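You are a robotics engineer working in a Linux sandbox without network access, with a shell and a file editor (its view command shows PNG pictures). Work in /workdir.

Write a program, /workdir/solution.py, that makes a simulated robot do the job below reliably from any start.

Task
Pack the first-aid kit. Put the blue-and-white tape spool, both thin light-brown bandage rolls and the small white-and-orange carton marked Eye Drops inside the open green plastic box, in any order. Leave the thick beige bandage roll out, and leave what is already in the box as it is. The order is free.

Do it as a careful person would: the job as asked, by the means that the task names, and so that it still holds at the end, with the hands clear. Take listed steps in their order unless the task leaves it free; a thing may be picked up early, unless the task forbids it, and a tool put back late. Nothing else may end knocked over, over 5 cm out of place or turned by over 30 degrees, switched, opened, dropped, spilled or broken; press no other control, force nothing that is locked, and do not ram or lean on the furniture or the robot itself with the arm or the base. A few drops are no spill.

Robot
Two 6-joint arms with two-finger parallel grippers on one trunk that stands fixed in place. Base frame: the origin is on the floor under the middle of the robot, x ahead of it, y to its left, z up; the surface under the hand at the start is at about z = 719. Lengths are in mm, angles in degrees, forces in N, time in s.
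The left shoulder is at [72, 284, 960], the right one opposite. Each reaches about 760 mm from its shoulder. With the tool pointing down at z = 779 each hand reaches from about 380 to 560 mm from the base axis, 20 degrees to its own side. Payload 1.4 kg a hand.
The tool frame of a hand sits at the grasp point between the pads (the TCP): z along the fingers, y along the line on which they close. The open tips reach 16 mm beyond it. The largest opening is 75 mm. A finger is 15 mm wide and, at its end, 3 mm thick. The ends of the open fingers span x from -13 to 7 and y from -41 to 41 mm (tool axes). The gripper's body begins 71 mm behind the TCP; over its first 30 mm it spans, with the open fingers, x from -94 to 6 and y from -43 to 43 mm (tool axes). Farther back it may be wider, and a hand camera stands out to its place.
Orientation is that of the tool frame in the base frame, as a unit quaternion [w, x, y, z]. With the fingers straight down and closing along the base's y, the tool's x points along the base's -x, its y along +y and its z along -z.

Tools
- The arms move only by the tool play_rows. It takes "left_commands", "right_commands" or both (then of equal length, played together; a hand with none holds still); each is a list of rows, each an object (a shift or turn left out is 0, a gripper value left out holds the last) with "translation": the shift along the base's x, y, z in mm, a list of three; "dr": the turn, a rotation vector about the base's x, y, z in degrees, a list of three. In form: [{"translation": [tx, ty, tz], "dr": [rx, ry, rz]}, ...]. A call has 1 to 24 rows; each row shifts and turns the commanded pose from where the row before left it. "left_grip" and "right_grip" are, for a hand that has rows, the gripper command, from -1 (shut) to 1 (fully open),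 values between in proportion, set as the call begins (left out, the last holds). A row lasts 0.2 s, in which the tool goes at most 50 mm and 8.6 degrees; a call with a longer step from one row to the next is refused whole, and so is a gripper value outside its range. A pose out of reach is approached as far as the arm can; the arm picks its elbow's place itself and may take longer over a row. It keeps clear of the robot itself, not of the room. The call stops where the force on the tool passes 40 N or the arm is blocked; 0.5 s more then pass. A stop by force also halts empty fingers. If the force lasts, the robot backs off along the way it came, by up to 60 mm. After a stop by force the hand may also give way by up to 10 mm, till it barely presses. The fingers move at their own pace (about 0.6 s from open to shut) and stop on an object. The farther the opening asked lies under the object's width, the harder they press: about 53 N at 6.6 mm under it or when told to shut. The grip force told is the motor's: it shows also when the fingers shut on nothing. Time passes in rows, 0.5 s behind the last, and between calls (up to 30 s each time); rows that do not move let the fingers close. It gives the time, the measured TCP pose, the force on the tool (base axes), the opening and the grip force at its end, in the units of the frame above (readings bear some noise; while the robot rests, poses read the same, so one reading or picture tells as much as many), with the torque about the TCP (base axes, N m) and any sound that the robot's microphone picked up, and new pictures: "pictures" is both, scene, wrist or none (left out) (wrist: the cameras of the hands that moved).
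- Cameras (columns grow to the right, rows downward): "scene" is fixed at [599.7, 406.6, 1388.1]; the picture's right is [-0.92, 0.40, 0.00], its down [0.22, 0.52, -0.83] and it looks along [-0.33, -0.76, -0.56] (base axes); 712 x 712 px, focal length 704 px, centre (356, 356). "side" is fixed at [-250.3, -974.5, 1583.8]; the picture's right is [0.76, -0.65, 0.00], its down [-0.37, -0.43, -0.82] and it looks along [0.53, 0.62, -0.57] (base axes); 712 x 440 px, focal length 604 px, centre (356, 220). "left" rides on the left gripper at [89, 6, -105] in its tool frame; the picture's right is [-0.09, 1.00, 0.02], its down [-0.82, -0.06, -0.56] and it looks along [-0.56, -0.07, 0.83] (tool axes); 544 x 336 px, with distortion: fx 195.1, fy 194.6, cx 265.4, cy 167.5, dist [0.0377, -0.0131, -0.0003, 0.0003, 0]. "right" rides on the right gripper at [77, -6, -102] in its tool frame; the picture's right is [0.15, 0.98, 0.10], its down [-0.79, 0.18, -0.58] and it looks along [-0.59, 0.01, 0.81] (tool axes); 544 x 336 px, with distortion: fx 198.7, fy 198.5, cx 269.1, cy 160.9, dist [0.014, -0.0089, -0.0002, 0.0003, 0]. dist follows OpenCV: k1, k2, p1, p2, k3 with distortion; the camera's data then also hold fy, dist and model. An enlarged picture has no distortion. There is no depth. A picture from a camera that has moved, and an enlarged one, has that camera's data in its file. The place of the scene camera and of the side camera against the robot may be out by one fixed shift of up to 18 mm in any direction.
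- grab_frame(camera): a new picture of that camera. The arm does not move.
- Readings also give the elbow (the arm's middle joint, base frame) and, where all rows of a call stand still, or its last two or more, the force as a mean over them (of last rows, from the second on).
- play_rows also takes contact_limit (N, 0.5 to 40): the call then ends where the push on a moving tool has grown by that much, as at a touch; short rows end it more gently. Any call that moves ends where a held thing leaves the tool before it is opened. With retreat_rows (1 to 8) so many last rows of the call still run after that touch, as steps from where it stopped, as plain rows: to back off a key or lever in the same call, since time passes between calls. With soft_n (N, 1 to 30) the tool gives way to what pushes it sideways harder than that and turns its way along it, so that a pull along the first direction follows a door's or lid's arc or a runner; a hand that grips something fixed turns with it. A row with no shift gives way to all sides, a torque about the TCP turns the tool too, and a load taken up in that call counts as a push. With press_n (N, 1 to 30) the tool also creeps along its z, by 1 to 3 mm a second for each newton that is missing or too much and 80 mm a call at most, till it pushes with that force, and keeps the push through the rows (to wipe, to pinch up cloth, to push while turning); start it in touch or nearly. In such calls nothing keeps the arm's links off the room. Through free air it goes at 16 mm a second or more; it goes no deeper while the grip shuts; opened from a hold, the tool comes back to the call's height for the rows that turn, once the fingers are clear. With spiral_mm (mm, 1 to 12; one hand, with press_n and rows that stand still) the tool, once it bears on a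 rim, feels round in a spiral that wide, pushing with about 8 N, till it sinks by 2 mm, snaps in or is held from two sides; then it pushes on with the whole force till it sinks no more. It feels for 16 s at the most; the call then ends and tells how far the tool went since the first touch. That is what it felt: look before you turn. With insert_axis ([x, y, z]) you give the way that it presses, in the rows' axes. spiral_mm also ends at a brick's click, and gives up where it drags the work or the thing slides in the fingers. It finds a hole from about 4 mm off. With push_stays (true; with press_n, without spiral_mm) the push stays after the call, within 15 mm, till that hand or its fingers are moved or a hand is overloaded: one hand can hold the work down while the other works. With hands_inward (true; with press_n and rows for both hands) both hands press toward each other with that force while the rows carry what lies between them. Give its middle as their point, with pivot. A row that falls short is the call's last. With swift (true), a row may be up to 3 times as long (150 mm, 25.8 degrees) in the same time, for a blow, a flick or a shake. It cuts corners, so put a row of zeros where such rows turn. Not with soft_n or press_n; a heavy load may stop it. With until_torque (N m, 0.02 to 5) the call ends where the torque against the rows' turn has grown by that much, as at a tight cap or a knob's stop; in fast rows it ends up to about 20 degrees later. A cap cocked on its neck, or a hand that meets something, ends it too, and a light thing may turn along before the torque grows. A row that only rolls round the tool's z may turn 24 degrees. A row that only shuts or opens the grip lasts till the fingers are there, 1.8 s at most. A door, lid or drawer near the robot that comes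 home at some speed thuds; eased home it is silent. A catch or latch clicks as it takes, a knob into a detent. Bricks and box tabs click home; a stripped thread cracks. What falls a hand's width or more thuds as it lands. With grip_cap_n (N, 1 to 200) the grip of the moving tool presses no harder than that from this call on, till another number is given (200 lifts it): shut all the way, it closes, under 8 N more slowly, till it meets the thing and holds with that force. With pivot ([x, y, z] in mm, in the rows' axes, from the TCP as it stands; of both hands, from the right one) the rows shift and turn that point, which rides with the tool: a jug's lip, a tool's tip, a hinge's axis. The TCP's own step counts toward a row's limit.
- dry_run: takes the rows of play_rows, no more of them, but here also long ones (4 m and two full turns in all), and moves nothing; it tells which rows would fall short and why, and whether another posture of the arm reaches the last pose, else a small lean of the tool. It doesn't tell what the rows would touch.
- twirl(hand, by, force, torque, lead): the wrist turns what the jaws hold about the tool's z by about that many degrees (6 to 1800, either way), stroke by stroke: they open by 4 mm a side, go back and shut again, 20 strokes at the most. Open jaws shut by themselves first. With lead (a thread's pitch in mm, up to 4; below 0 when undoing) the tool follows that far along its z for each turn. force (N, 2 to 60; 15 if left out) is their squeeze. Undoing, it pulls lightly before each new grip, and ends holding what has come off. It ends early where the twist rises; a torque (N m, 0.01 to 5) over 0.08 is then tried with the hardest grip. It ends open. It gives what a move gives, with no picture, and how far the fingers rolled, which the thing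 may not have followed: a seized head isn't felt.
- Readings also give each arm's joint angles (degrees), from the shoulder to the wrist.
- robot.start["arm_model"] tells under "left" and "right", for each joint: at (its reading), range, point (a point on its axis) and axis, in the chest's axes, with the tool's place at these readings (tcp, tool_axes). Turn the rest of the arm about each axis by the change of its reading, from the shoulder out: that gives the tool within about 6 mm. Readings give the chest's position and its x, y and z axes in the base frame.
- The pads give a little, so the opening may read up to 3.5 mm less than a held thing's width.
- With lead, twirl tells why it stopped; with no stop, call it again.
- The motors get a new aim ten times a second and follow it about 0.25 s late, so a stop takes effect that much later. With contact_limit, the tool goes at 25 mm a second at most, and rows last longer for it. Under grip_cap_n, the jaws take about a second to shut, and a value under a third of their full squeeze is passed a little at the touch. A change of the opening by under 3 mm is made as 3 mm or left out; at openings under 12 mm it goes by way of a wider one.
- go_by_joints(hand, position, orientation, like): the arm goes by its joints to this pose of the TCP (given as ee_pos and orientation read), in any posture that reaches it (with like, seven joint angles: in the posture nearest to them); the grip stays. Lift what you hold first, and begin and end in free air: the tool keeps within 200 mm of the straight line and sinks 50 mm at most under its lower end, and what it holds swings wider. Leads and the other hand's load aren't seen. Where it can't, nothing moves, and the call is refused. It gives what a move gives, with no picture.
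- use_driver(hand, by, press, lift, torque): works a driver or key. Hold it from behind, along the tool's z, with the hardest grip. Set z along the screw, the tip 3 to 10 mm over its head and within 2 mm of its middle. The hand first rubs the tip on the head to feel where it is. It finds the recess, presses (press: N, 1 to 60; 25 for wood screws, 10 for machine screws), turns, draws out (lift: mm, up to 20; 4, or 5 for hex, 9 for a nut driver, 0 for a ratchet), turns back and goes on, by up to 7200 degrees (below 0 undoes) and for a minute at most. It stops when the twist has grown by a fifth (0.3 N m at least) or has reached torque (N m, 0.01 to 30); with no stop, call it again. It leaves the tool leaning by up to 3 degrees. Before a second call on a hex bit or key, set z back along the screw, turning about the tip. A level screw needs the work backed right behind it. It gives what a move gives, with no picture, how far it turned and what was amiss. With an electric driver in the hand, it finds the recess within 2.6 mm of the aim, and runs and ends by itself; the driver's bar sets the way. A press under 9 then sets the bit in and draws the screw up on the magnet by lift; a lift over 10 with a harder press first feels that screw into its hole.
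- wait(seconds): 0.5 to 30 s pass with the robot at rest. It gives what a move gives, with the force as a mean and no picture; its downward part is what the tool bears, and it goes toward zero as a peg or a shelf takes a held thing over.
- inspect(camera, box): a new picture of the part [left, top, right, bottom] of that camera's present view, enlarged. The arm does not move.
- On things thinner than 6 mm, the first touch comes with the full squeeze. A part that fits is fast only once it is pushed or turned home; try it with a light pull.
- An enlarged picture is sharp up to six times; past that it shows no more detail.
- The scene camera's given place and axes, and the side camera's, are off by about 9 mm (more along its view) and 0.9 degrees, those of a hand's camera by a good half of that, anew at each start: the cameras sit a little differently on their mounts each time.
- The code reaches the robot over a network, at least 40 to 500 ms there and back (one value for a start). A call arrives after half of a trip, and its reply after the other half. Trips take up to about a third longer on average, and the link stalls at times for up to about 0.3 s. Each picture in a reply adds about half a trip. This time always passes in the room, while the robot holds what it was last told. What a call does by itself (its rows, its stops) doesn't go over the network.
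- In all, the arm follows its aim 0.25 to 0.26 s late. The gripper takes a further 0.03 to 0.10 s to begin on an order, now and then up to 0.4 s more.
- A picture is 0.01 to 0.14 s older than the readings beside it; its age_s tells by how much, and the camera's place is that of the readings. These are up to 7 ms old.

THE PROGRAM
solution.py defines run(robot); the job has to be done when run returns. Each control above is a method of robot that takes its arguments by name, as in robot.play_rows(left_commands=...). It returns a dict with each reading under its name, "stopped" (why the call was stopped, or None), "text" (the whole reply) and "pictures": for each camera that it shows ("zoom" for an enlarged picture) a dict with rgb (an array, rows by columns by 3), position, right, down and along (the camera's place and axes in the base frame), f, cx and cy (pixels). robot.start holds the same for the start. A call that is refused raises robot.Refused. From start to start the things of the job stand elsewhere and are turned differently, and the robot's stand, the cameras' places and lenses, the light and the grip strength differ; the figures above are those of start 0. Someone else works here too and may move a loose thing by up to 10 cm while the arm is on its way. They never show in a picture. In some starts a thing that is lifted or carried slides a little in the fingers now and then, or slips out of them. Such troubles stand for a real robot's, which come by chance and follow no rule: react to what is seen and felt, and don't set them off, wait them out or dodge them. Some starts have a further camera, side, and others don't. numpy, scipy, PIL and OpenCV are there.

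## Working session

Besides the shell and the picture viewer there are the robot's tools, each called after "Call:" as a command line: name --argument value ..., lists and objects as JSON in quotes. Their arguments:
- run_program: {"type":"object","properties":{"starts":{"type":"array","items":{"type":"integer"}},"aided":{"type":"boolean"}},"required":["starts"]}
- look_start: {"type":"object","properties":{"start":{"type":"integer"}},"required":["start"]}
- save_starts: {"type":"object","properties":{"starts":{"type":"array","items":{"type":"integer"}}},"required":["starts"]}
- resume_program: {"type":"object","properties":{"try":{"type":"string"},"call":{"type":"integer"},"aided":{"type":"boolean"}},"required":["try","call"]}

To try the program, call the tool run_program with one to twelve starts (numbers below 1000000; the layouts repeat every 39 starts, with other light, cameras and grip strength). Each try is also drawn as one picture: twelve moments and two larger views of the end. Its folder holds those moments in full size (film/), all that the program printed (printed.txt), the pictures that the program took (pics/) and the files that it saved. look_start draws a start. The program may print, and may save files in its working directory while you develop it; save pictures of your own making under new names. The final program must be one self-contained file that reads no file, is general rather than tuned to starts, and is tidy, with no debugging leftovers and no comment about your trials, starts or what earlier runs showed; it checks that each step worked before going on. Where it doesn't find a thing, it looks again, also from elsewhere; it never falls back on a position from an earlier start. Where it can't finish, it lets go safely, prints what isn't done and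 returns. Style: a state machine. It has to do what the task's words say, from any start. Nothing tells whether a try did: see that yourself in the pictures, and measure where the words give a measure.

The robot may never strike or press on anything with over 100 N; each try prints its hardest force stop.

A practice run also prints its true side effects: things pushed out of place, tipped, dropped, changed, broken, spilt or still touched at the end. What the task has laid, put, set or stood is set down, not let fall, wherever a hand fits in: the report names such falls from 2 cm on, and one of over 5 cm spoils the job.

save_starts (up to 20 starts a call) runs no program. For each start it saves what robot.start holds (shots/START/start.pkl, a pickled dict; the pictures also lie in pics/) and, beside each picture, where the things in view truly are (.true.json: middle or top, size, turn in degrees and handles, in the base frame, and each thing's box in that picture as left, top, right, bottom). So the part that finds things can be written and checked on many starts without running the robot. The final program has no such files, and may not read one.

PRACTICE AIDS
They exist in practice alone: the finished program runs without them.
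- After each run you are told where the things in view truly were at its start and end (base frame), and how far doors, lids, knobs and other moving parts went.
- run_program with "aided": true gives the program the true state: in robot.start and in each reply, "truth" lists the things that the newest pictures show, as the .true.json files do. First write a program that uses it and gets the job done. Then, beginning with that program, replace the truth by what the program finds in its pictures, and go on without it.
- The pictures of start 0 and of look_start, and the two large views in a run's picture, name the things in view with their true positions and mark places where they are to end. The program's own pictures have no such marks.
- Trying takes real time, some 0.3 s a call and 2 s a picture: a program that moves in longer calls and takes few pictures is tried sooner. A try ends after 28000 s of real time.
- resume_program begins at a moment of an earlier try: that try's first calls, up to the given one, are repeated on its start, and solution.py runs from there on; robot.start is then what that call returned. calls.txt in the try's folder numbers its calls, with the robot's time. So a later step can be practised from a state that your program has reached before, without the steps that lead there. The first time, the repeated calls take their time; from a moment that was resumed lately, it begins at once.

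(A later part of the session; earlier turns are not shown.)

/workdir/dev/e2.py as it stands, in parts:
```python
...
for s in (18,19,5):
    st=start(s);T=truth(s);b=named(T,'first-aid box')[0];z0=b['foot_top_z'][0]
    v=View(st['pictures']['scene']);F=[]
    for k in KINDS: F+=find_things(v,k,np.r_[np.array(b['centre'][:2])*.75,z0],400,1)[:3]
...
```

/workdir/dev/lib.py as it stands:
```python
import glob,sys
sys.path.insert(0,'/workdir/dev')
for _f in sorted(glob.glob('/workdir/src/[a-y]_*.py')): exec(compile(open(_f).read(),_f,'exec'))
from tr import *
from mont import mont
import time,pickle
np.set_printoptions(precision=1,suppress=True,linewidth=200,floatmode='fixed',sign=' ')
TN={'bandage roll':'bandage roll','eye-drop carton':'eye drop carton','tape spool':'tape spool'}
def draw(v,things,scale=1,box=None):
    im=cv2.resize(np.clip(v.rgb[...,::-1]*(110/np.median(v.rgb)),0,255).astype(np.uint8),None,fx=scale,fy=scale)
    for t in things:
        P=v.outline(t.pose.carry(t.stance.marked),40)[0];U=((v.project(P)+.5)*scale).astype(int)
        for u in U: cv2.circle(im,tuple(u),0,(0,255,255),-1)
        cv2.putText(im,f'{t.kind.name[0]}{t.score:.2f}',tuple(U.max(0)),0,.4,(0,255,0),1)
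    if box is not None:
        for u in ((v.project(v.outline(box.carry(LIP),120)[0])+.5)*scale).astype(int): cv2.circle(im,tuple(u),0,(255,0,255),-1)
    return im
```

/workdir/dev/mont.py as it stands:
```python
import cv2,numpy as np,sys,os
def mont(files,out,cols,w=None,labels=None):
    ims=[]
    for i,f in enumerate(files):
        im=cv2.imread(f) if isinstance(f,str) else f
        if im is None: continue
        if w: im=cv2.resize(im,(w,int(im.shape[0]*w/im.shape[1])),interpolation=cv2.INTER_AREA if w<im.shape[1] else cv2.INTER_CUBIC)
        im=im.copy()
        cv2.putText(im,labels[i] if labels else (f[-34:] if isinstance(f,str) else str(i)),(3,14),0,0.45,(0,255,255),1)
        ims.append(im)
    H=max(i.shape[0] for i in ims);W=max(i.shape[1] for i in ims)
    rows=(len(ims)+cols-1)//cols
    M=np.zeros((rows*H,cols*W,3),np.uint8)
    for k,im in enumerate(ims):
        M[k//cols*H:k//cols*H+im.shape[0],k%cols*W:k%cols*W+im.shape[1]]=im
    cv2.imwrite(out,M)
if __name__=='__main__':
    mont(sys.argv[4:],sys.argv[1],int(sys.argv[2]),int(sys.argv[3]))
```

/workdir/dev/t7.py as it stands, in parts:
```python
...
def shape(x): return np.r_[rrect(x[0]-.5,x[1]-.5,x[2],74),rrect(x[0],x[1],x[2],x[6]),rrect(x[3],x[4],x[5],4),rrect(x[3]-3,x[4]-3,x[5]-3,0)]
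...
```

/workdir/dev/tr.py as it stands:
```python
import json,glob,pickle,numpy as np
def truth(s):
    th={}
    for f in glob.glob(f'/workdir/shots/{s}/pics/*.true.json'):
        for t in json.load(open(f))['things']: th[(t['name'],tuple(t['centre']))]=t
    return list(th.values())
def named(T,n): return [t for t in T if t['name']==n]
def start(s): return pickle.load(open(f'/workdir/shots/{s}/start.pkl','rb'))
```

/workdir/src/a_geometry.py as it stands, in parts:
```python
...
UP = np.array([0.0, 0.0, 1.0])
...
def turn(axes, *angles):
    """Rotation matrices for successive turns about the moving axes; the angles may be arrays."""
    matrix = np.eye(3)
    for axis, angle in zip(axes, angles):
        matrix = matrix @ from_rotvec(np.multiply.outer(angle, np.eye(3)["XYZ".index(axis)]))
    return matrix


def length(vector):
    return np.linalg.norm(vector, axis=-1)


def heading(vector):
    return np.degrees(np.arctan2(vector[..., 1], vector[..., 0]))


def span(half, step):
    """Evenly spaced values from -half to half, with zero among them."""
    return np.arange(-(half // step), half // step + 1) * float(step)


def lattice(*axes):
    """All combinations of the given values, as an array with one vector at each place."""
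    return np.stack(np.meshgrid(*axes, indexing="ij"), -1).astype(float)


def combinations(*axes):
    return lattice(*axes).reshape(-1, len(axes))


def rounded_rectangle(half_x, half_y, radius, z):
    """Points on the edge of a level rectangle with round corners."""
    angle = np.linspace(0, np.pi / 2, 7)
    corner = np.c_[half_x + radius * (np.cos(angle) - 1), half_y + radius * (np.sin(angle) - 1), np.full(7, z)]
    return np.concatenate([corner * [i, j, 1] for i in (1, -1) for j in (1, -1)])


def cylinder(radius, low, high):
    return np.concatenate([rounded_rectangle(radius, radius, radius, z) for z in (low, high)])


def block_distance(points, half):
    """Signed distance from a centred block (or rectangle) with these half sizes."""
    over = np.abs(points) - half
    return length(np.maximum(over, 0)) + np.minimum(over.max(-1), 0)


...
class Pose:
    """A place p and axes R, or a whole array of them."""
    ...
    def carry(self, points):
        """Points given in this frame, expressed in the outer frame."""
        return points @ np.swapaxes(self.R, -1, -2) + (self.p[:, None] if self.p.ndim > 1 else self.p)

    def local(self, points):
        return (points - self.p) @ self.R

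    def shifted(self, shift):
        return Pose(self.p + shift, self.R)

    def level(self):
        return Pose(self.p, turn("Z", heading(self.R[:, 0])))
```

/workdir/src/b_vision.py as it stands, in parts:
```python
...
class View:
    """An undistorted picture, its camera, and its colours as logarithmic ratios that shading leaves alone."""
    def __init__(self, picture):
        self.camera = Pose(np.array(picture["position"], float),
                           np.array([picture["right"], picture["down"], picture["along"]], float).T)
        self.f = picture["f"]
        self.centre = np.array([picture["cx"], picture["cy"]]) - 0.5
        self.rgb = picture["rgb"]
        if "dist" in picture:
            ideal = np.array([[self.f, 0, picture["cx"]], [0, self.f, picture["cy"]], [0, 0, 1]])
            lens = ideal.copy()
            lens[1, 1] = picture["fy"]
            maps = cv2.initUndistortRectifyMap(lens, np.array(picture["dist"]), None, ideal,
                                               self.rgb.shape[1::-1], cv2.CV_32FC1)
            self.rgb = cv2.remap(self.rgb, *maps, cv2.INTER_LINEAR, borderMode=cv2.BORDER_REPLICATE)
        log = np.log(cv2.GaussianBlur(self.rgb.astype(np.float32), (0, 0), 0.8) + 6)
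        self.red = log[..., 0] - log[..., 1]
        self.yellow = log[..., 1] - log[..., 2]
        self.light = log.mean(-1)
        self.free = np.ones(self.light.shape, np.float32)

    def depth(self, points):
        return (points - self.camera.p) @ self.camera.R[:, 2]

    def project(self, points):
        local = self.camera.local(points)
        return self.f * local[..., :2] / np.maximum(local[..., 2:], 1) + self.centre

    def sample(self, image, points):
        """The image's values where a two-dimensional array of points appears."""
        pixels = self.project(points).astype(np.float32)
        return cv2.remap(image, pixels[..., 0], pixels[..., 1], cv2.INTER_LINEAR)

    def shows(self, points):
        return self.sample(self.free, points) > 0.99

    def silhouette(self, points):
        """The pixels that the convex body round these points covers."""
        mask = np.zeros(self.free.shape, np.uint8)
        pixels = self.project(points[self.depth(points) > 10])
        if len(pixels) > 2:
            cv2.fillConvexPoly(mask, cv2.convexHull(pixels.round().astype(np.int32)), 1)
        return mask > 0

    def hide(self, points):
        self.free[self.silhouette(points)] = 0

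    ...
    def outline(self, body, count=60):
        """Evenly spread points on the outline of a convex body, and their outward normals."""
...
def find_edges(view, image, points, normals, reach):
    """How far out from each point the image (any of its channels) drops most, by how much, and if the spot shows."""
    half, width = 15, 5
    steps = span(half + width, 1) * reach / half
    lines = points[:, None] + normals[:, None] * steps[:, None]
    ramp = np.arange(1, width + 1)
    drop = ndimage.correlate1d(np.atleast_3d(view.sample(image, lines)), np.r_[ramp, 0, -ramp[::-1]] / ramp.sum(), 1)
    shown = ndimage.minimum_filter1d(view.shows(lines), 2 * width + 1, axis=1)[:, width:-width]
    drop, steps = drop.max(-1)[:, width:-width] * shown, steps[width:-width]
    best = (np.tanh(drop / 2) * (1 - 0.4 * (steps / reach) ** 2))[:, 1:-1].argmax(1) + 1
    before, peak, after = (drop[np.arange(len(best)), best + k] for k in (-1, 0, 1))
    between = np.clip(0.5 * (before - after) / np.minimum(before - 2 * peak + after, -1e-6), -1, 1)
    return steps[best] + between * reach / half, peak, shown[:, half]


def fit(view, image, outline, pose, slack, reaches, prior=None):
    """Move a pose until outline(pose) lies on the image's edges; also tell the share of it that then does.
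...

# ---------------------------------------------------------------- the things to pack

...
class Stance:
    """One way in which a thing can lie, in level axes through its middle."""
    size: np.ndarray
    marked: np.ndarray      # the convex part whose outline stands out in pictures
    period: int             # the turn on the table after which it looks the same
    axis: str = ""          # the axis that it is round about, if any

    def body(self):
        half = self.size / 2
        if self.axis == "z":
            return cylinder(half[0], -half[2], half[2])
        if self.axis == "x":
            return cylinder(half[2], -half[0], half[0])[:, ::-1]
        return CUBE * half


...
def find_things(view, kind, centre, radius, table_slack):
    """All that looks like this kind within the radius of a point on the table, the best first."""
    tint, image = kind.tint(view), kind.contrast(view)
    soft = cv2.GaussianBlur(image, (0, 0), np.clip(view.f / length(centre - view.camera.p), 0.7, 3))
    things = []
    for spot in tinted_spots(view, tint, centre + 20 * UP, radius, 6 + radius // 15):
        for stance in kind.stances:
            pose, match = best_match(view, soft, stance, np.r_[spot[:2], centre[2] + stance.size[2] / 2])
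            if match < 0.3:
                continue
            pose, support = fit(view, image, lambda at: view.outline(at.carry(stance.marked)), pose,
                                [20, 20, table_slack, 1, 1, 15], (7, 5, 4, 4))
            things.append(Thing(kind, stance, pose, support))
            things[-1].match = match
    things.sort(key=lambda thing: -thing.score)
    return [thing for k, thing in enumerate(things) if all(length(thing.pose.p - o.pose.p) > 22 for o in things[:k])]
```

```bash
cd /workdir && cat > dev/e3.py <<'EOF'
from lib import *
for s in (0,1,2):
  for d in (0,39):
    T=truth(s+d);print(s+d,[ (t['centre'],t.get('yaw'),t.get('size')) for n in ('first-aid box','tape spool','eye drop carton') for t in named(T,n)])
ims=[]
for s in(0,4,5,8):
    L=pickle.load(open(f'runs/004_start{s}/log.pkl','rb'))
    for e in L:
        if e['tag'] in('z35 bandage roll','s bandage roll'):
            v=View(e['pic']);C=np.array([t['centre'] for t in named(truth(s),'bandage roll')]);c=C[length(v.project(C)-np.array(v.rgb.shape[1::-1])/2).argmin()]
            F=find_things(v,ROLL,c-13*UP,40,5 if e['tag'][0]=='z' else 1)[:1]
            im=draw(v,F);u=v.project(F[0].pose.p if F else c);r=int(55*v.f/v.depth(c))
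            ims.append(cv2.resize(cv2.getRectSubPix(im,(2*r,2*r),tuple(u)),(380,380)))
mont(ims,'view/a.png',4)
EOF
python dev/e3.py
```

```text
0 [([542.0, -437.0, 756.0], -137.0, [145.0, 237.0, 74.0]), ([626.0, -309.0, 732.0], -93.0, [39.0, 39.0, 26.0]), ([343.0, -101.0, 734.0], 91.0, [56.0, 32.0, 30.0])]
39 [([542.0, -437.0, 756.0], -137.0, [145.0, 237.0, 74.0]), ([626.0, -308.0, 732.0], -93.0, [39.0, 39.0, 26.0]), ([343.0, -101.0, 734.0], 91.0, [56.0, 32.0, 30.0])]
1 [([587.0, -453.0, 760.0], -138.0, [145.0, 237.0, 74.0]), ([685.0, -350.0, 736.0], 135.0, [39.0, 39.0, 26.0]), ([254.0, -202.0, 738.0], 16.0, [56.0, 32.0, 30.0])]
40 [([587.0, -453.0, 760.0], -138.0, [145.0, 237.0, 74.0]), ([685.0, -350.0, 736.0], 135.0, [39.0, 39.0, 26.0]), ([254.0, -202.0, 738.0], 16.0, [56.0, 32.0, 30.0])]
2 [([478.0, 13.0, 765.0], -38.0, [145.0, 237.0, 74.0]), ([340.0, 92.0, 741.0], 174.0, [39.0, 39.0, 26.0]), ([236.0, -338.0, 743.0], 17.0, [56.0, 32.0, 30.0])]
41 [([478.0, 13.0, 765.0], -38.0, [145.0, 237.0, 74.0]), ([340.0, 92.0, 741.0], 174.0, [39.0, 39.0, 26.0]), ([236.0, -338.0, 743.0], 17.0, [56.0, 32.0, 30.0])]
```

View /workdir/view/a.png

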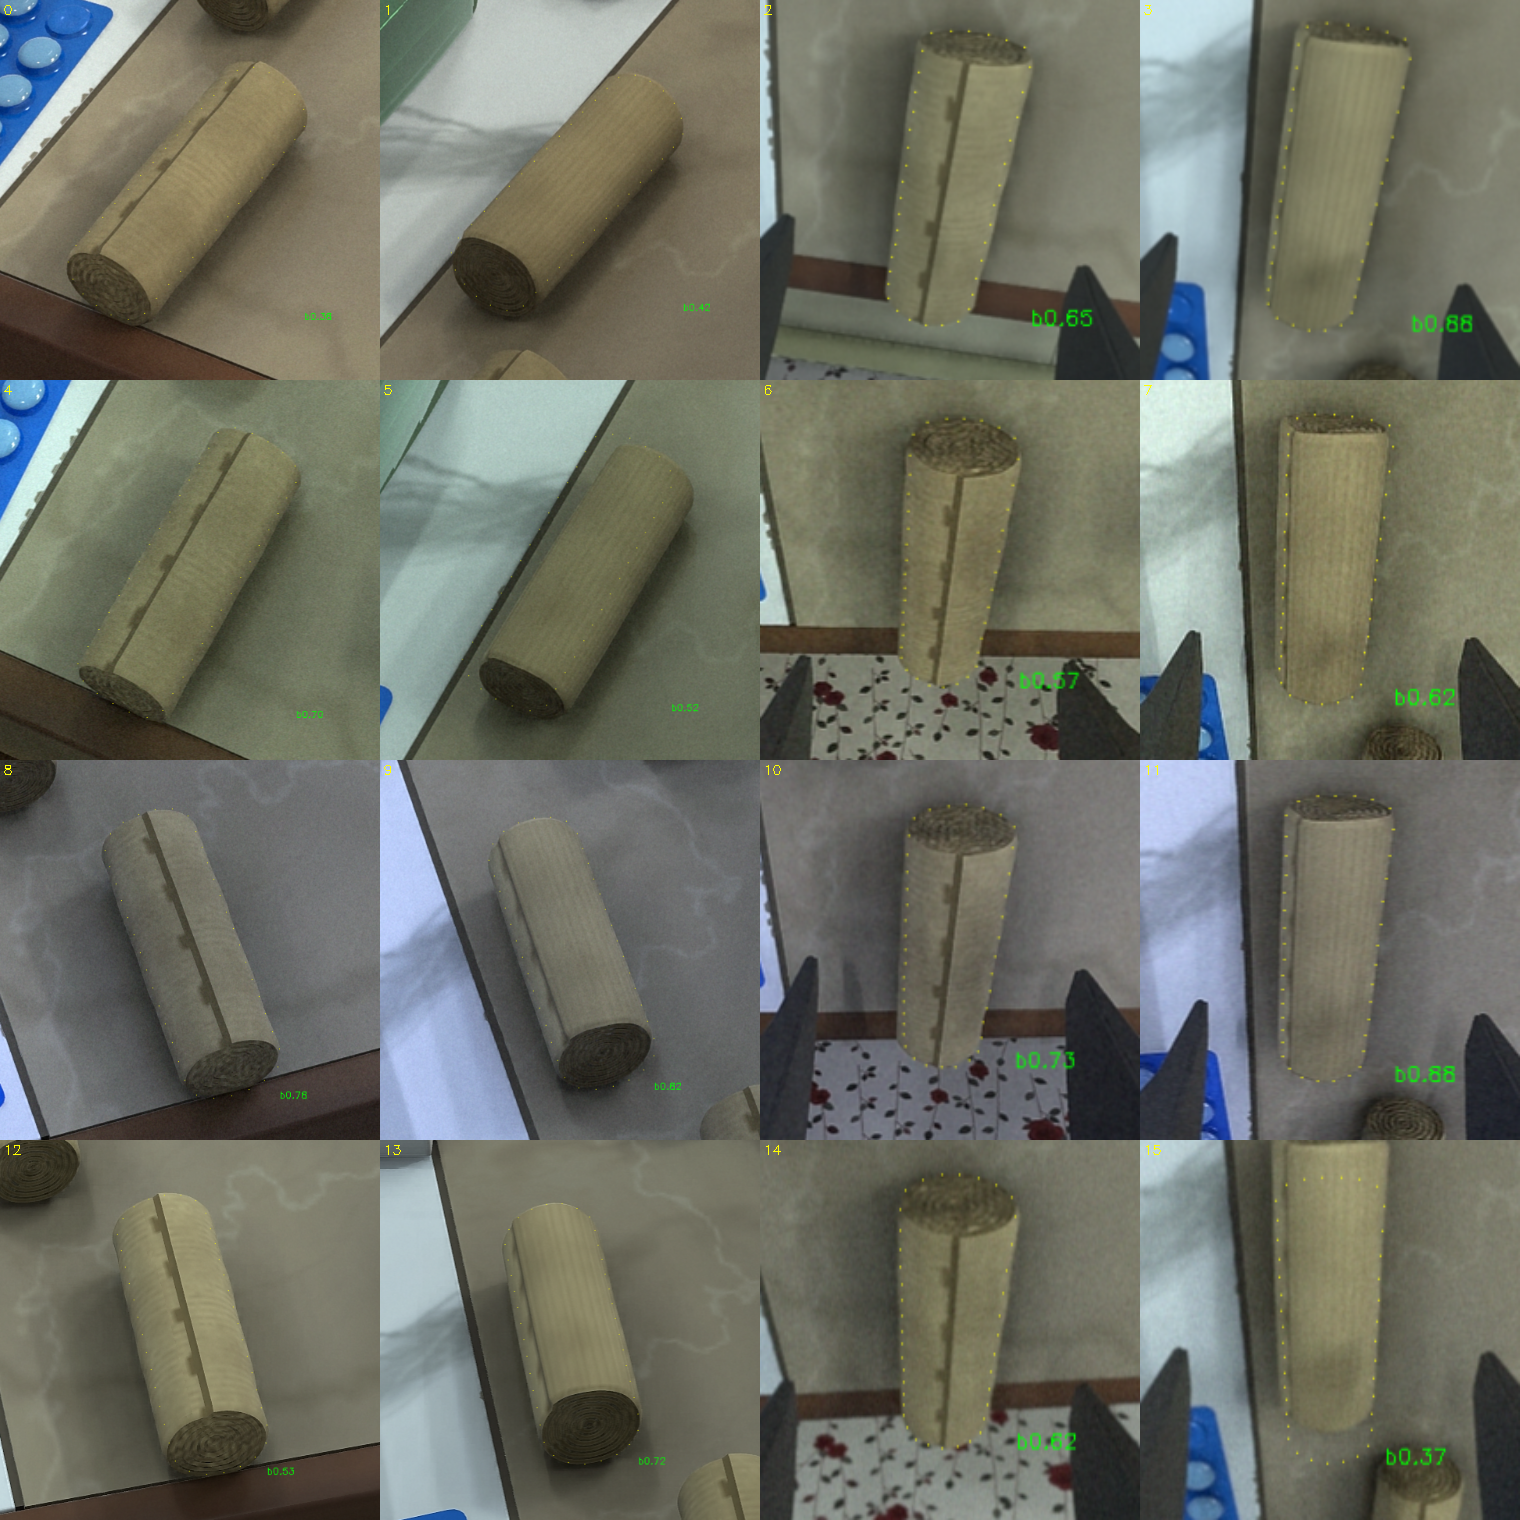

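```bash
cd /workdir && cat > dev/e4.py <<'EOF'
from lib import *
def shape(k,x):
    if k is ROLL: return cylinder(1,-1,1)[:,::-1]*x/2
    if k is CARTON: return CUBE*x/2
    return cylinder(x[0]/2,13-x[1],13)
for k,x0 in((ROLL,[79,28,26.]),(CARTON,[56,32,30.]),(SPOOL,[39,2,0.])):
  for s in(0,2,4,5,8,11):
    L=pickle.load(open(f'runs/004_start{s}/log.pkl','rb'));o=''
    for e in L:
        if e['tag']=='s '+TN[k.name]:
            v=View(e['pic']);C=np.array([t['centre'] for t in named(truth(s),TN[k.name])]);c=C[length(v.project(C)-np.array(v.rgb.shape[1::-1])/2).argmin()]
            F=find_things(v,k,c-k.stances[0].size[2]/2*UP,60,1)[:1]
            if not F: continue
            pose=F[0].pose;x=np.array(x0);im=cv2.GaussianBlur(k.contrast(v),(0,0),1.5)
            for it in range(8):
                pose,sup=fit(v,im,lambda at:v.outline(at.carry(shape(k,x)),200),pose,[20,20,.1,.1,.1,15],(3,))
                P,N=v.outline(pose.carry(shape(k,x)),200);off,stg,_=find_edges(v,im,P,N,3)
                J=pose.local(P)*(N@pose.R)/np.maximum(x,1)
                if k is SPOOL: J=np.c_[(pose.local(P)*(N@pose.R))[:,:2].sum(1)/x[0],np.where(N[:,2]<0,-N[:,2],0),0*off]
                A=np.c_[J,N[:,:2]];w=(stg>.3)/(1+(off/.7)**2)
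                x=x+np.linalg.solve(A.T@(A*w[:,None])+.05*np.eye(5),A.T@(w*off))[:3]
            o+=f' {x} {sup:.2f}'
    print(k.name,s,o)
EOF
python dev/e4.py
cat > dev/e5.py <<'EOF'
from lib import *
np.set_printoptions(precision=2)
R={}
for s in list(range(20))+list(range(39,59)):
    st=start(s);T=truth(s);b=named(T,'first-aid box')[0];z0=b['foot_top_z'][0]
    B=Pose(np.r_[b['centre'][:2],z0],turn('Z',b['yaw']))
    v=View(st['pictures']['scene']);col=np.dstack([v.red,v.yellow,v.light])
    G=B.carry(lattice(span(150,5),np.arange(-420,-170,5),[0])[:,:,0]);X=v.sample(col,G)[v.shows(G)];ref=np.median(X,0)
    R.setdefault('table',[]).append(ref);R.setdefault('median-table',[]).append(np.median(col.reshape(-1,3),0)-ref)
    for k in KINDS:
        for t in named(T,TN[k.name]):
            F=find_things(v,k,np.r_[t['centre'][:2],z0],50,1);F=[f for f in F if length(f.pose.p-t['centre'])<40 and f.stance is k.stances[0]]
            if not F: print('miss',s,k.name);continue
            f=max(F,key=lambda f:f.match);m=cv2.erode(v.silhouette(f.pose.carry(f.stance.marked)).astype(np.uint8),np.ones((3,3)))>0;X=col[m]-ref
            if k is ROLL: R.setdefault('roll',[]).append(np.median(X,0));R.setdefault('roll sd',[]).append(np.std(X,0))
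            if k is SPOOL: R.setdefault('spool',[]).append(np.median(X[X[:,1]<np.median(X[:,1])],0))
            if k is CARTON:
                R.setdefault('orange',[]).append(np.median(X[X[:,0]>np.percentile(X[:,0],88)],0));R.setdefault('white',[]).append(np.median(X[X[:,0]<np.percentile(X[:,0],60)],0))
for k,v in R.items(): print(f'{k:13s}',*np.percentile(v,[0,10,50,90,100],axis=0).T)
EOF
python dev/e5.py
```

```text
bandage roll 0  [ 80.7  29.7  29.6] 0.83 [ 78.2  30.2  30.2] 0.76
bandage roll 2  [ 76.9  29.1  35.5] 0.96 [ 73.1  29.3  34.8] 0.96
bandage roll 4  [ 78.2  28.8  29.5] 0.65 [ 78.0  27.9  30.1] 0.69
bandage roll 5  [ 78.2  26.9  33.9] 0.81 [ 73.6  27.4  32.1] 0.88
bandage roll 8  [ 77.0  28.5  35.8] 0.80 [ 72.1  28.6  34.7] 0.83
bandage roll 11  [ 79.0  29.0  25.2] 0.67 [ 78.4  28.6  29.6] 0.98
eye-drop carton 0  [ 55.5  28.7  31.9] 0.83
eye-drop carton 2  [ 56.1  31.9  29.9] 0.95
eye-drop carton 4  [ 55.6  32.1  25.9] 1.00
eye-drop carton 5  [ 54.8  29.3  27.2] 0.85
eye-drop carton 8  [ 56.3  28.7  29.2] 0.81
eye-drop carton 11  [ 55.1  28.9  31.1] 0.93
tape spool 0  [ 41.2   0.7   0.0] 1.00
tape spool 2  [ 40.8   1.2   0.0] 0.92
tape spool 4  [ 40.0   0.7   0.0] 0.98
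tape spool 5  [ 38.8   1.8   0.0] 0.99
tape spool 8  [ 40.1   1.1   0.0] 1.00
tape spool 11  [ 40.1   0.7   0.0] 1.00
miss 1 tape spool
miss 17 eye-drop carton
miss 18 bandage roll
miss 50 bandage roll
miss 50 bandage roll
miss 50 eye-drop carton
miss 50 tape spool
miss 53 bandage roll
miss 53 tape spool
miss 57 eye-drop carton
table         [-0.05 -0.02  0.04  0.11  0.17] [-0.00  0.07  0.13  0.20  0.23] [ 4.39  4.42  4.54  4.73  4.80]
median-table  [-0.05 -0.04 -0.02 -0.01 -0.00] [-0.13 -0.11 -0.03 -0.01 -0.00] [-0.37 -0.26 -0.12 -0.03  0.04]
roll          [ 0.02  0.02  0.04  0.05  0.06] [ 0.06  0.08  0.11  0.13  0.16] [-0.28 -0.18 -0.05  0.04  0.11]
roll sd       [ 0.01  0.01  0.01  0.02  0.09] [ 0.01  0.02  0.02  0.03  0.05] [ 0.14  0.21  0.30  0.42  0.51]
orange        [ 0.24  0.28  0.34  0.42  0.47] [-0.00  0.06  0.14  0.24  0.38] [-0.98 -0.46 -0.22 -0.10 -0.05]
white         [-0.04 -0.04 -0.03 -0.02 -0.01] [-0.12 -0.10 -0.08 -0.06 -0.05] [-0.16 -0.05  0.19  0.43  0.47]
spool         [-0.69 -0.46 -0.33 -0.23 -0.14] [-1.04 -0.91 -0.81 -0.70 -0.65] [-1.35 -1.00 -0.51 -0.34 -0.26]
```

```bash
cd /workdir && python - <<'EOF'
a=open('src/b_vision.py').read()
a=a[:a.index('# ---------------------------------------------------------------- the things to pack')]
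a=a.replace('''        self.red = log[..., 0] - log[..., 1]
        self.yellow = log[..., 1] - log[..., 2]
        self.light = log.mean(-1)
        self.free = np.ones(self.light.shape, np.float32)
''','''        self.colour = np.dstack([log[..., 0] - log[..., 1], log[..., 1] - log[..., 2], log.mean(-1)])
        self.colour -= np.median(self.colour[::4, ::4], (0, 1))
        self.red, self.yellow, self.light = np.moveaxis(self.colour, -1, 0)
        self.free = np.ones(self.light.shape, np.float32)

    def balance(self, points):
        """Reckon the colours from the commonest one at these points, if enough of them show."""
        colours = self.sample(cv2.blur(self.colour, (5, 5)), points)[self.shows(points)]
        if len(colours) > 30:
            alike = length((colours[:, None] - colours) * [1, 1, 0.05]) < 0.03
            self.colour -= np.median(colours[alike[alike.sum(1).argmax()]], 0)
''')
open('src/b_vision.py','w').write(a.rstrip()+'\n')
a=open('src/a_geometry.py').read()
a=a.replace('''def span(half''','''def ramp(value, zero, one):
    return np.clip((value - zero) / (one - zero), 0, 1)


def span(half''')
a=a.replace('''def rounded_rectangle(''','''def patch(half_x, half_y, step):
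    """A level, centred grid of points."""
    return lattice(span(half_x, step), span(half_y, step), [0])[:, :, 0]


def rounded_rectangle(''',1)
open('src/a_geometry.py','w').write(a)
a=open('src/b_vision.py').read()
a=a.replace("    ramp = np.arange(1, width + 1)\n    drop = ndimage.correlate1d(np.atleast_3d(view.sample(image, lines)), np.r_[ramp, 0, -ramp[::-1]] / ramp.sum(), 1)","    side = np.arange(1, width + 1)\n    drop = ndimage.correlate1d(np.atleast_3d(view.sample(image, lines)), np.r_[side, 0, -side[::-1]] / side.sum(), 1)")
open('src/b_vision.py','w').write(a)
EOF
cat > src/c_things.py <<'EOF'
# ---------------------------------------------------------------- the things and their looks

def brown(view):
    """How much each pixel is of this colour, from 0 to 1, in a view balanced on the table; likewise below."""
    return (ramp(view.yellow, 0.01, 0.09) * ramp(view.yellow, 0.4, 0.3)
            * ramp(np.abs(view.red - 0.04), 0.13, 0.07) * ramp(view.light, -1.8, -1.3))


def white(view):
    return (ramp(view.yellow, 0, -0.05) * ramp(view.yellow, -0.3, -0.2)
            * ramp(np.abs(view.red + 0.02), 0.12, 0.06) * ramp(view.light, -1.2, -0.8))


def orange(view):
    return ramp(view.red, 0.06, 0.22) * ramp(view.yellow, -0.1, 0.03) * ramp(view.light, -1.2, -0.7)


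def navy(view):
    return ramp(view.yellow, -0.3, -0.6) * ramp(view.red / np.minimum(view.yellow, -0.3), 0.9, 0.7)


def green(view):
    return ramp(view.yellow - view.red, 0.08, 0.9) * ramp(view.red, 0, -0.1)


@dataclass(eq=False)
class Stance:
    """One way in which a thing can lie, in level axes through its middle."""
    size: np.ndarray
    marked: np.ndarray      # the convex part whose outline stands out in pictures
    period: int             # the turn on the table after which it looks the same
    axis: str = ""          # the axis that it is round about, if any

    def body(self):
        half = self.size / 2
        if self.axis == "z":
            return cylinder(half[0], -half[2], half[2])
        if self.axis == "x":
            return cylinder(half[2], -half[0], half[0])[:, ::-1]
        return CUBE * half


@dataclass(eq=False)
class Kind:
    name: str
    count: int
    squeeze: float
    colours: dict           # colour -> the least share of the marked part that has it
    contrast: object        # view -> image that drops at the outline
    stances: tuple


@dataclass(eq=False)
class Thing:
    kind: Kind
    stance: Stance
    pose: Pose
    score: float = 0.0


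CUBE = combinations([-1, 1], [-1, 1], [-1, 1])
FLANGE = cylinder(19.7, 11.5, 13)
ROLL = Kind("bandage roll", 2, 12, {brown: 0.8}, lambda view: 1.3 * brown(view),
            (Stance(np.array([79, 28.5, 28.5]), cylinder(14.25, -39.5, 39.5)[:, ::-1], 180, "x"),))
CARTON = Kind("eye-drop carton", 1, 8, {white: 0.4, orange: 0.06}, lambda view: view.colour * np.float32([5, -14, 3]),
              (Stance(np.array([56, 31, 30.0]), CUBE * [27.8, 15.2, 15], 180),
               Stance(np.array([31, 30, 56.0]), CUBE * [15.2, 15, 27.8], 90)))
SPOOL = Kind("tape spool", 1, 12, {navy: 0.5}, lambda view: 1.3 * navy(view),
             (Stance(np.array([39, 39, 26.0]), FLANGE, 1, "z"),
              Stance(np.array([26, 39, 39.0]), FLANGE[:, ::-1], 360, "x")))
KINDS = (ROLL, CARTON, SPOOL)

BOX_HALF = np.array([72.5, 118.5])
BOX_HEIGHT = 74.0
BOX_CORNER = 32.0
LIP = np.r_[rounded_rectangle(*BOX_HALF - 0.5, BOX_CORNER, BOX_HEIGHT),
            rounded_rectangle(*BOX_HALF, BOX_CORNER, BOX_HEIGHT - 5)]


def coloured_spots(view, colours, centre, radius, size):
    """The places round the centre, at its height, where patches of this size have all the colours; best first."""
    plane = patch(radius, radius, 3) + centre
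    amount = np.prod([np.tanh(ndimage.gaussian_filter(view.sample(image * view.free, plane), size / 12) / share)
                      for image, share in colours], 0)
    peaks = (amount == ndimage.maximum_filter(amount, size // 3)) & (amount > 0.15)
    return plane[peaks][np.argsort(-amount[peaks])]


def best_match(view, image, marked, period, spot, reach):
    """The pose near the spot at which the image drops all along the marked part's outline, and how well it does."""
    shifts = patch(reach, reach, 4).reshape(-1, 1, 3)
    best, pose = -np.inf, None
    for yaw in np.arange(0, period, np.degrees(7 / length(marked[:, :2]).max())):
        trial = Pose(spot, turn("Z", yaw))
        if trial.R @ marked.mean(0) @ (view.camera.p - spot) < -1:
            continue
        points, normals = view.outline(trial.carry(marked), 32)
        inner, outer = points - 3 * normals + shifts, points + 3 * normals + shifts
        drop = np.atleast_3d(view.sample(image, inner) - view.sample(image, outer)).max(-1)
        score = np.where(view.shows(inner) & view.shows(outer), np.clip(drop, -0.5, 1), 0.3).mean(1)
        if score.max() > best:
            best, pose = score.max(), trial.shifted(shifts[score.argmax(), 0])
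    return pose, best


def find_things(view, kind, centre, radius, height_slack):
    """All that looks like this kind within the radius of a point on the table, the best first."""
    colours = [(colour(view), share) for colour, share in kind.colours.items()]
    image = kind.contrast(view)
    soft = cv2.GaussianBlur(image, (0, 0), 0.8)
    things = []
    for spot in coloured_spots(view, colours, centre + 20 * UP, radius, 50)[:6 + radius // 12]:
        for stance in kind.stances:
            spot = np.r_[spot[:2], centre[2] + stance.size[2] / 2]
            pose, match = best_match(view, soft, stance.marked, stance.period, spot, 24)
            if match < 0.3:
                continue
            pose, support = fit(view, image, lambda at: view.outline(at.carry(stance.marked)), pose,
                                [20, 20, height_slack, 1, 1, 15], (7, 5, 4, 4))
            inside = view.silhouette(pose.carry(stance.marked)) & (view.free > 0)
            if inside.any():
                shares = [min(amount[inside].mean() / share, 1) for amount, share in colours]
                purity = min(sum(amount[inside].mean() for amount, _ in colours) / 0.65, 1)
                things.append(Thing(kind, stance, pose, (match + support) / 2 * np.prod(shares) * purity))
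                things[-1].dbg = (match, support, *shares, purity)  #DBG
    things.sort(key=lambda thing: -thing.score)
    return [thing for k, thing in enumerate(things) if all(length(thing.pose.p - o.pose.p) > 24 for o in things[:k])]


def fit_box(view, box, slack, reaches=(24, 14, 8, 4, 4)):
    return fit(view, 5 * green(view), lambda at: view.outline(at.carry(LIP), 160), box, slack, reaches)


def find_box(view, centre, radius, slack):
    """The box's pose (on the table under its middle, y along it and away from the robot) and how well it fits."""
    image = green(view)
    best, box = 0.0, None
    for spot in coloured_spots(view, [(image, 0.5)], centre + BOX_HEIGHT / 2 * UP, radius, 180)[:2]:
        pose, _ = best_match(view, 4 * image, LIP, 180, np.r_[spot[:2], centre[2]], 70)
        pose, support = fit_box(view, pose, slack)
        if support > best:
            best, box = support, pose if pose.R[:2, 1] @ pose.p[:2] > 0 else Pose(pose.p, pose.R @ turn("Z", 180))
    return box, best


def bare_table(box):
    """Points on the stretch of table between the robot and the box."""
    return box.level().carry(patch(170, 150, 12) + [0, -BOX_HALF[1] - 200, 0])
EOF
cat > dev/e1.py <<'EOF'
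from lib import *
cam=sys.argv[1];ST={};ims=[]
for s in list(range(20))+list(range(39,59)):
    st=start(s);T=truth(s);b=named(T,'first-aid box')[0];z0=b['foot_top_z'][0]
    v=View(st['pictures'][cam]);t0=time.time()
    B,sup=find_box(v,np.array([450,0,719.]),700,[30,30,1,1,1,10]);sh=np.r_[b['centre'][:2],z0]-B.p;dy=(heading(B.R[:,0])-b['yaw']+180)%360-180
    ST.setdefault('box',[]).append([sup*100,length(sh),abs(dy)])
    if sup<.5 or length(sh)>45: print(s,'box',sup,sh,dy)
    v.hide(B.carry(LIP));v.balance(bare_table(B));bad=[]
    for k in KINDS:
        F=find_things(v,k,B.carry(np.array([0,-170.,0])),420,1)
        F=[t for t in F if block_distance(B.local(t.pose.p)[:2],BOX_HALF)>-5]
        C=np.array([t['centre'] for t in named(T,TN[k.name])])-sh
        for c in C:
            tr=[t for t in F if length(c-t.pose.p)<25]
            if tr: ST.setdefault(k.name,[]).append([100*tr[0].score,length(c-tr[0].pose.p)])
            if not tr or tr[0].score<.55 or tr[0].stance is not k.stances[0]:
                print(s,k.name,'low',[(round(t.score,2),k.stances.index(t.stance),np.array(t.dbg)*100) for t in tr[:1]]);bad.append((c,tr[:1],'low'))
        fa=[t for t in F if length(C-t.pose.p).min()>45]
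        ST.setdefault(k.name+' false',[]).append([100*fa[0].score if fa else 0])
        if fa and fa[0].score>.5: print(s,k.name,'false',round(fa[0].score,2),B.local(fa[0].pose.p),np.array(fa[0].dbg)*100);bad.append((fa[0].pose.p,fa[:1],'false'))
    for c,F,l in bad: ims.append((cv2.getRectSubPix(draw(v,F,1.5),(180,180),tuple(v.project(c)*1.5)),f'{s} {l}'))
for k,v in ST.items(): print(f'{k:22s}',len(v),*np.percentile(v,[0,10,50,90,100],axis=0).T)
if ims: mont([i[0] for i in ims],'view/a.png',8,None,[i[1] for i in ims])
EOF
python dev/e1.py scene
```

```text
1 bandage roll false 0.54 [ 121.3   54.3   15.2] [  57.2   50.0  100.0  100.0]
1 eye-drop carton false 0.54 [-494.2 -284.0    6.8] [  65.2   43.3  100.0  100.0  100.0]
3 tape spool false 0.51 [110.1 -40.3  25.4] [  46.6   54.8  100.0  100.0]
4 box 0.45 [-30.1   3.9  -2.6] 0.828214150161017
4 bandage roll low []
4 bandage roll low []
4 eye-drop carton low []
4 tape spool low []
5 eye-drop carton false 0.61 [-159.8  137.8   39.2] [  70.1   51.7  100.0  100.0  100.0]
5 tape spool false 0.67 [ 113.3 -120.3   13.8] [  53.3   81.5  100.0   99.1]
6 bandage roll low []
6 bandage roll low []
6 eye-drop carton low []
6 eye-drop carton false 0.55 [-176.3 -122.0   31.7] [  80.7   46.7  100.0  100.0   86.0]
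6 tape spool low []
6 tape spool false 0.67 [-117.9 -152.8   20.5] [  68.9   65.0  100.0  100.0]
7 eye-drop carton false 0.61 [-168.9  127.8   51.2] [  67.1   55.0  100.0  100.0  100.0]
7 tape spool false 0.52 [-143.5 -104.2   31.3] [  57.2   46.7  100.0  100.0]
10 eye-drop carton false 0.61 [-151.3 -183.4   25.9] [  72.1   50.0  100.0  100.0  100.0]
10 tape spool false 0.6 [-142.1 -123.1   31.9] [  65.9   53.3  100.0  100.0]
11 tape spool false 0.53 [ 120.4 -121.0   25.5] [  50.3   56.7  100.0  100.0]
15 eye-drop carton false 0.57 [-149.9  -56.2   31.4] [  77.6   36.7  100.0  100.0  100.0]
18 bandage roll low [(np.float64(0.48), 0, array([  66.7,   45.0,   86.6,  100.0]))]
18 bandage roll low [(np.float64(0.38), 0, array([ 63.1,  35.0,  79.4,  97.7]))]
19 bandage roll low [(np.float64(0.53), 0, array([  73.3,   45.0,   88.8,  100.0]))]
19 bandage roll low [(np.float64(0.44), 0, array([  63.8,   40.0,   84.0,  100.0]))]
39 box 0.475 [-6.2 26.7  0.2] -0.4215058718889395
39 bandage roll low []
39 bandage roll low []
40 bandage roll false 0.56 [ 113.6    5.5   10.2] [  56.1   55.0  100.0  100.0]
40 eye-drop carton false 0.54 [-186.3  151.2   35.0] [  62.2   45.0  100.0  100.0  100.0]
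40 tape spool low [(np.float64(0.93), 1, array([  86.0,  100.0,  100.0,  100.0]))]
41 box 0.4605263157894737 [-14.6 -46.4   8.8] 0.30471611657719677
41 bandage roll low []
41 bandage roll low []
41 eye-drop carton low []
41 eye-drop carton false 0.55 [-190.4  102.7   13.8] [  59.2   51.2  100.0  100.0  100.0]
41 tape spool low []
41 tape spool false 0.6 [ 102.1 -180.3   21.5] [  59.1   65.0  100.0   96.7]
42 bandage roll low [(np.float64(0.54), 0, array([  69.6,   38.3,  100.0,  100.0]))]
42 eye-drop carton false 0.67 [-198.3 -542.4   33.2] [  79.7   53.3  100.0  100.0  100.0]
42 tape spool false 0.52 [-90.0 -98.6  20.1] [  59.1   45.0  100.0  100.0]
43 bandage roll low [(np.float64(0.5), 0, array([  75.8,   35.0,   90.2,  100.0]))]
44 box 0.49375 [-9.6  4.0  4.8] 1.9191662828499432
45 bandage roll low []
45 eye-drop carton false 0.59 [-161.8 -291.4    3.5] [  71.5   46.7  100.0  100.0  100.0]
47 tape spool false 0.63 [-145.4 -163.3   17.8] [  58.3   68.3  100.0  100.0]
48 tape spool false 0.65 [-136.2 -164.4   14.5] [  70.7   60.0  100.0  100.0]
49 bandage roll low [(np.float64(0.47), 0, array([  67.5,   38.3,   88.2,  100.0]))]
49 eye-drop carton false 0.64 [-153.4  130.2   30.9] [  74.1   53.3  100.0  100.0  100.0]
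50 box 0.7625 [-45.6  -7.7  -2.0] 0.1000451554581332
50 tape spool false 0.72 [ 119.7 -119.0   26.8] [  70.8   73.3  100.0  100.0]
51 tape spool false 0.78 [-123.0 -134.8   18.9] [  79.0   76.7  100.0  100.0]
52 bandage roll low [(np.float64(0.49), 0, array([  63.0,   53.3,   83.4,  100.0]))]
52 bandage roll low [(np.float64(0.3), 0, array([ 53.7,  41.7,  71.7,  88.3]))]
52 eye-drop carton false 0.51 [-172.1  129.7   31.2] [  58.0   43.3  100.0  100.0  100.0]
53 bandage roll false 0.52 [ 122.1   46.5   19.0] [  56.9   46.7  100.0  100.0]
53 eye-drop carton low []
53 eye-drop carton false 0.51 [-175.8  150.6   32.4] [  57.2   45.0  100.0  100.0  100.0]
55 tape spool false 0.6 [ 129.8 -139.1   14.5] [  54.6   65.0  100.0  100.0]
56 eye-drop carton false 0.5 [-170.9  144.8   24.1] [  62.3   38.3  100.0  100.0  100.0]
57 eye-drop carton low [(np.float64(0.91), 1, array([  99.6,   81.7,  100.0,  100.0,  100.0]))]
58 box 0.23125 [-1.6 50.8 -5.0] 22.76062898467609
58 bandage roll low []
58 bandage roll low []
58 eye-drop carton low []
58 tape spool low []
box                    40 [ 23.1  49.2  67.5  84.4  91.9] [  7.4  11.2  23.8  36.5  51.1] [  0.1   0.3   1.0   4.8  22.8]
bandage roll           69 [ 30.2  52.0  77.7  91.3  97.8] [  3.0   4.6   8.6  20.6  24.6]
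bandage roll false     40 [  9.2  14.3  31.2  43.3  55.6]
eye-drop carton        35 [ 63.0  70.6  84.4  93.7  99.0] [  2.1   2.7   9.4  19.7  24.5]
eye-drop carton false  40 [  4.6  15.5  46.3  60.9  66.5]
tape spool             36 [  92.9   94.9   99.9  100.0  100.0] [  0.9   3.0   6.8  20.2  24.6]
tape spool false       40 [  0.0   0.0  25.7  65.5  77.8]
```

View /workdir/view/a.png

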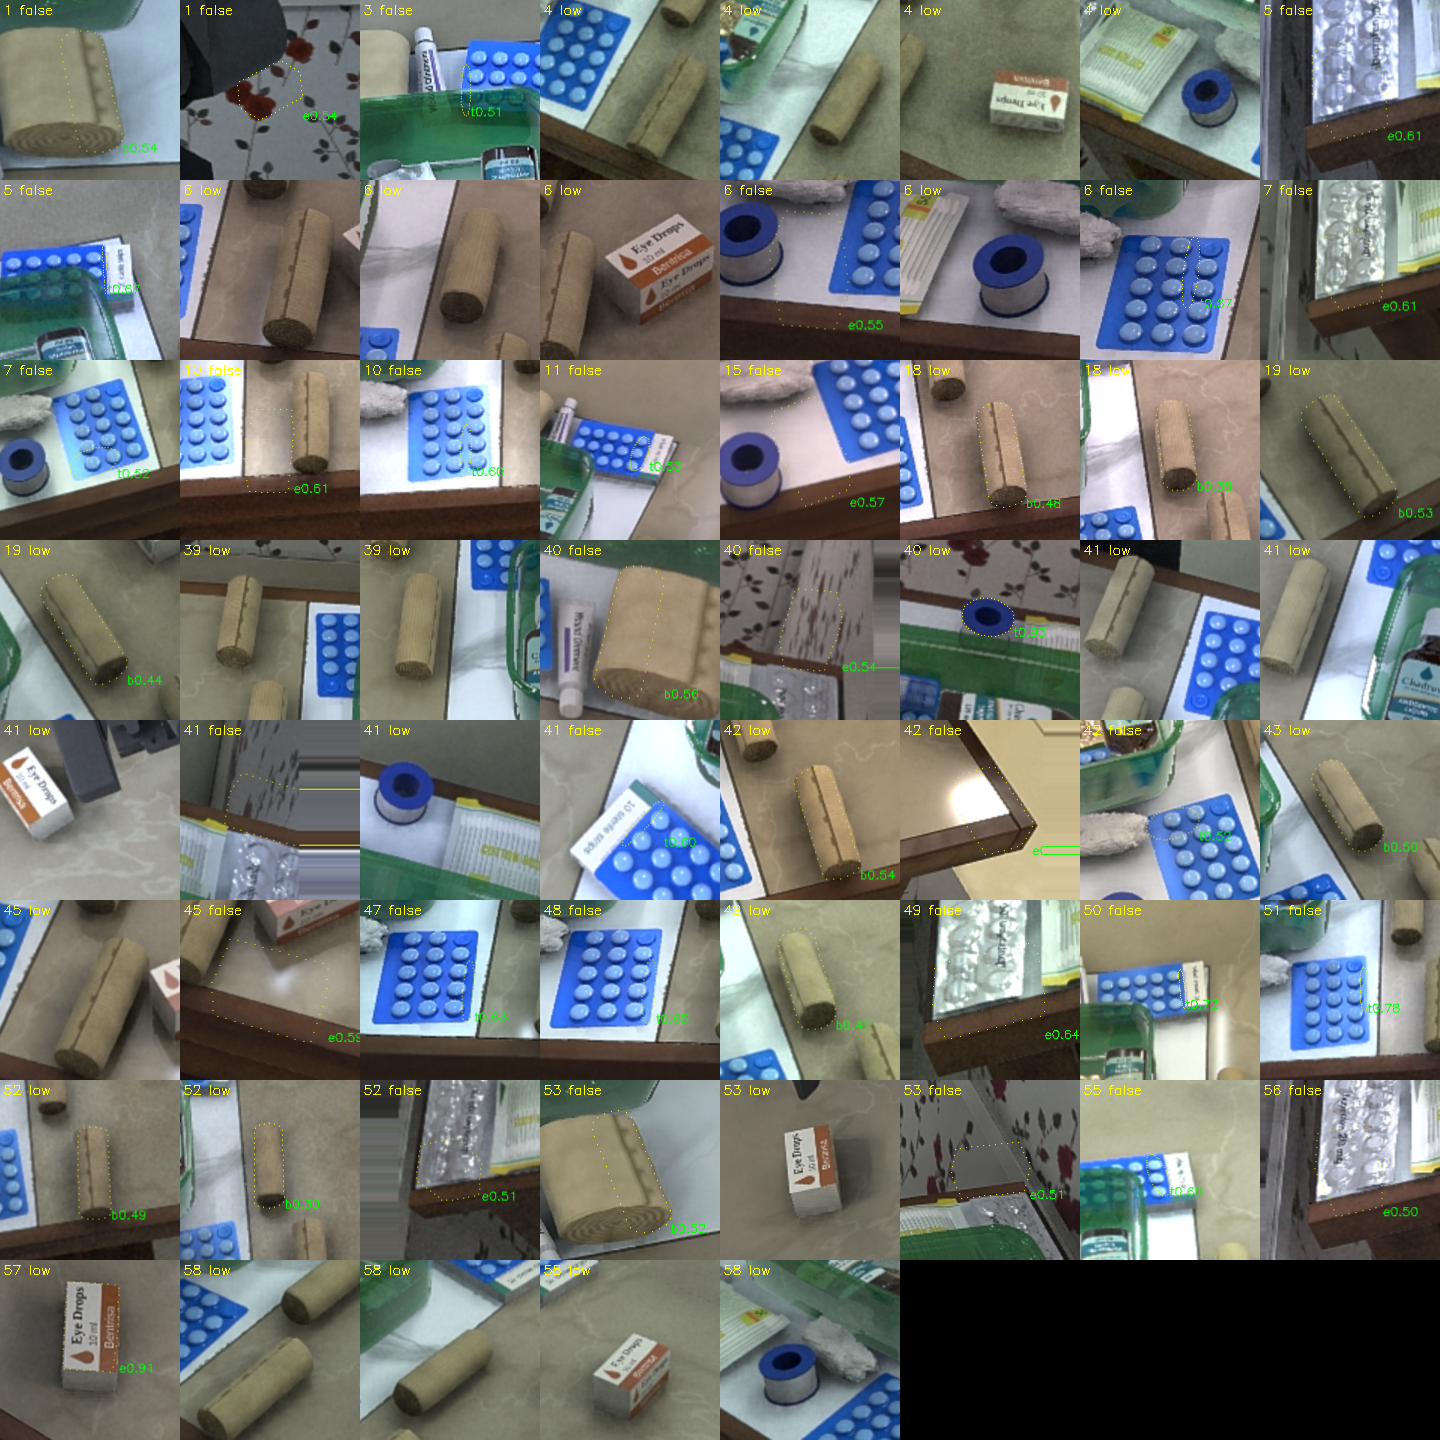

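```bash
cd /workdir && cat > dev/e6.py <<'EOF'
from lib import *
ims=[]
for s in (4,6,39,41,58,44):
    st=start(s);v=View(st['pictures']['scene'])
    B,sup=find_box(v,np.array([450,0,719.]),700,[30,30,1,1,1,10]);c=tuple(v.project(B.p+40*UP))
    r=int(170*v.f/v.depth(B.p))
    for im in(draw(v,[],1,B),cv2.cvtColor(np.clip((v.yellow-v.red+.1)*170,0,255).astype(np.uint8),8)): ims.append(cv2.getRectSubPix(im,(2*r,int(1.5*r)),c))
mont(ims,'view/a.png',4,400)
EOF
python dev/e6.py
```

```text
(no output)
```

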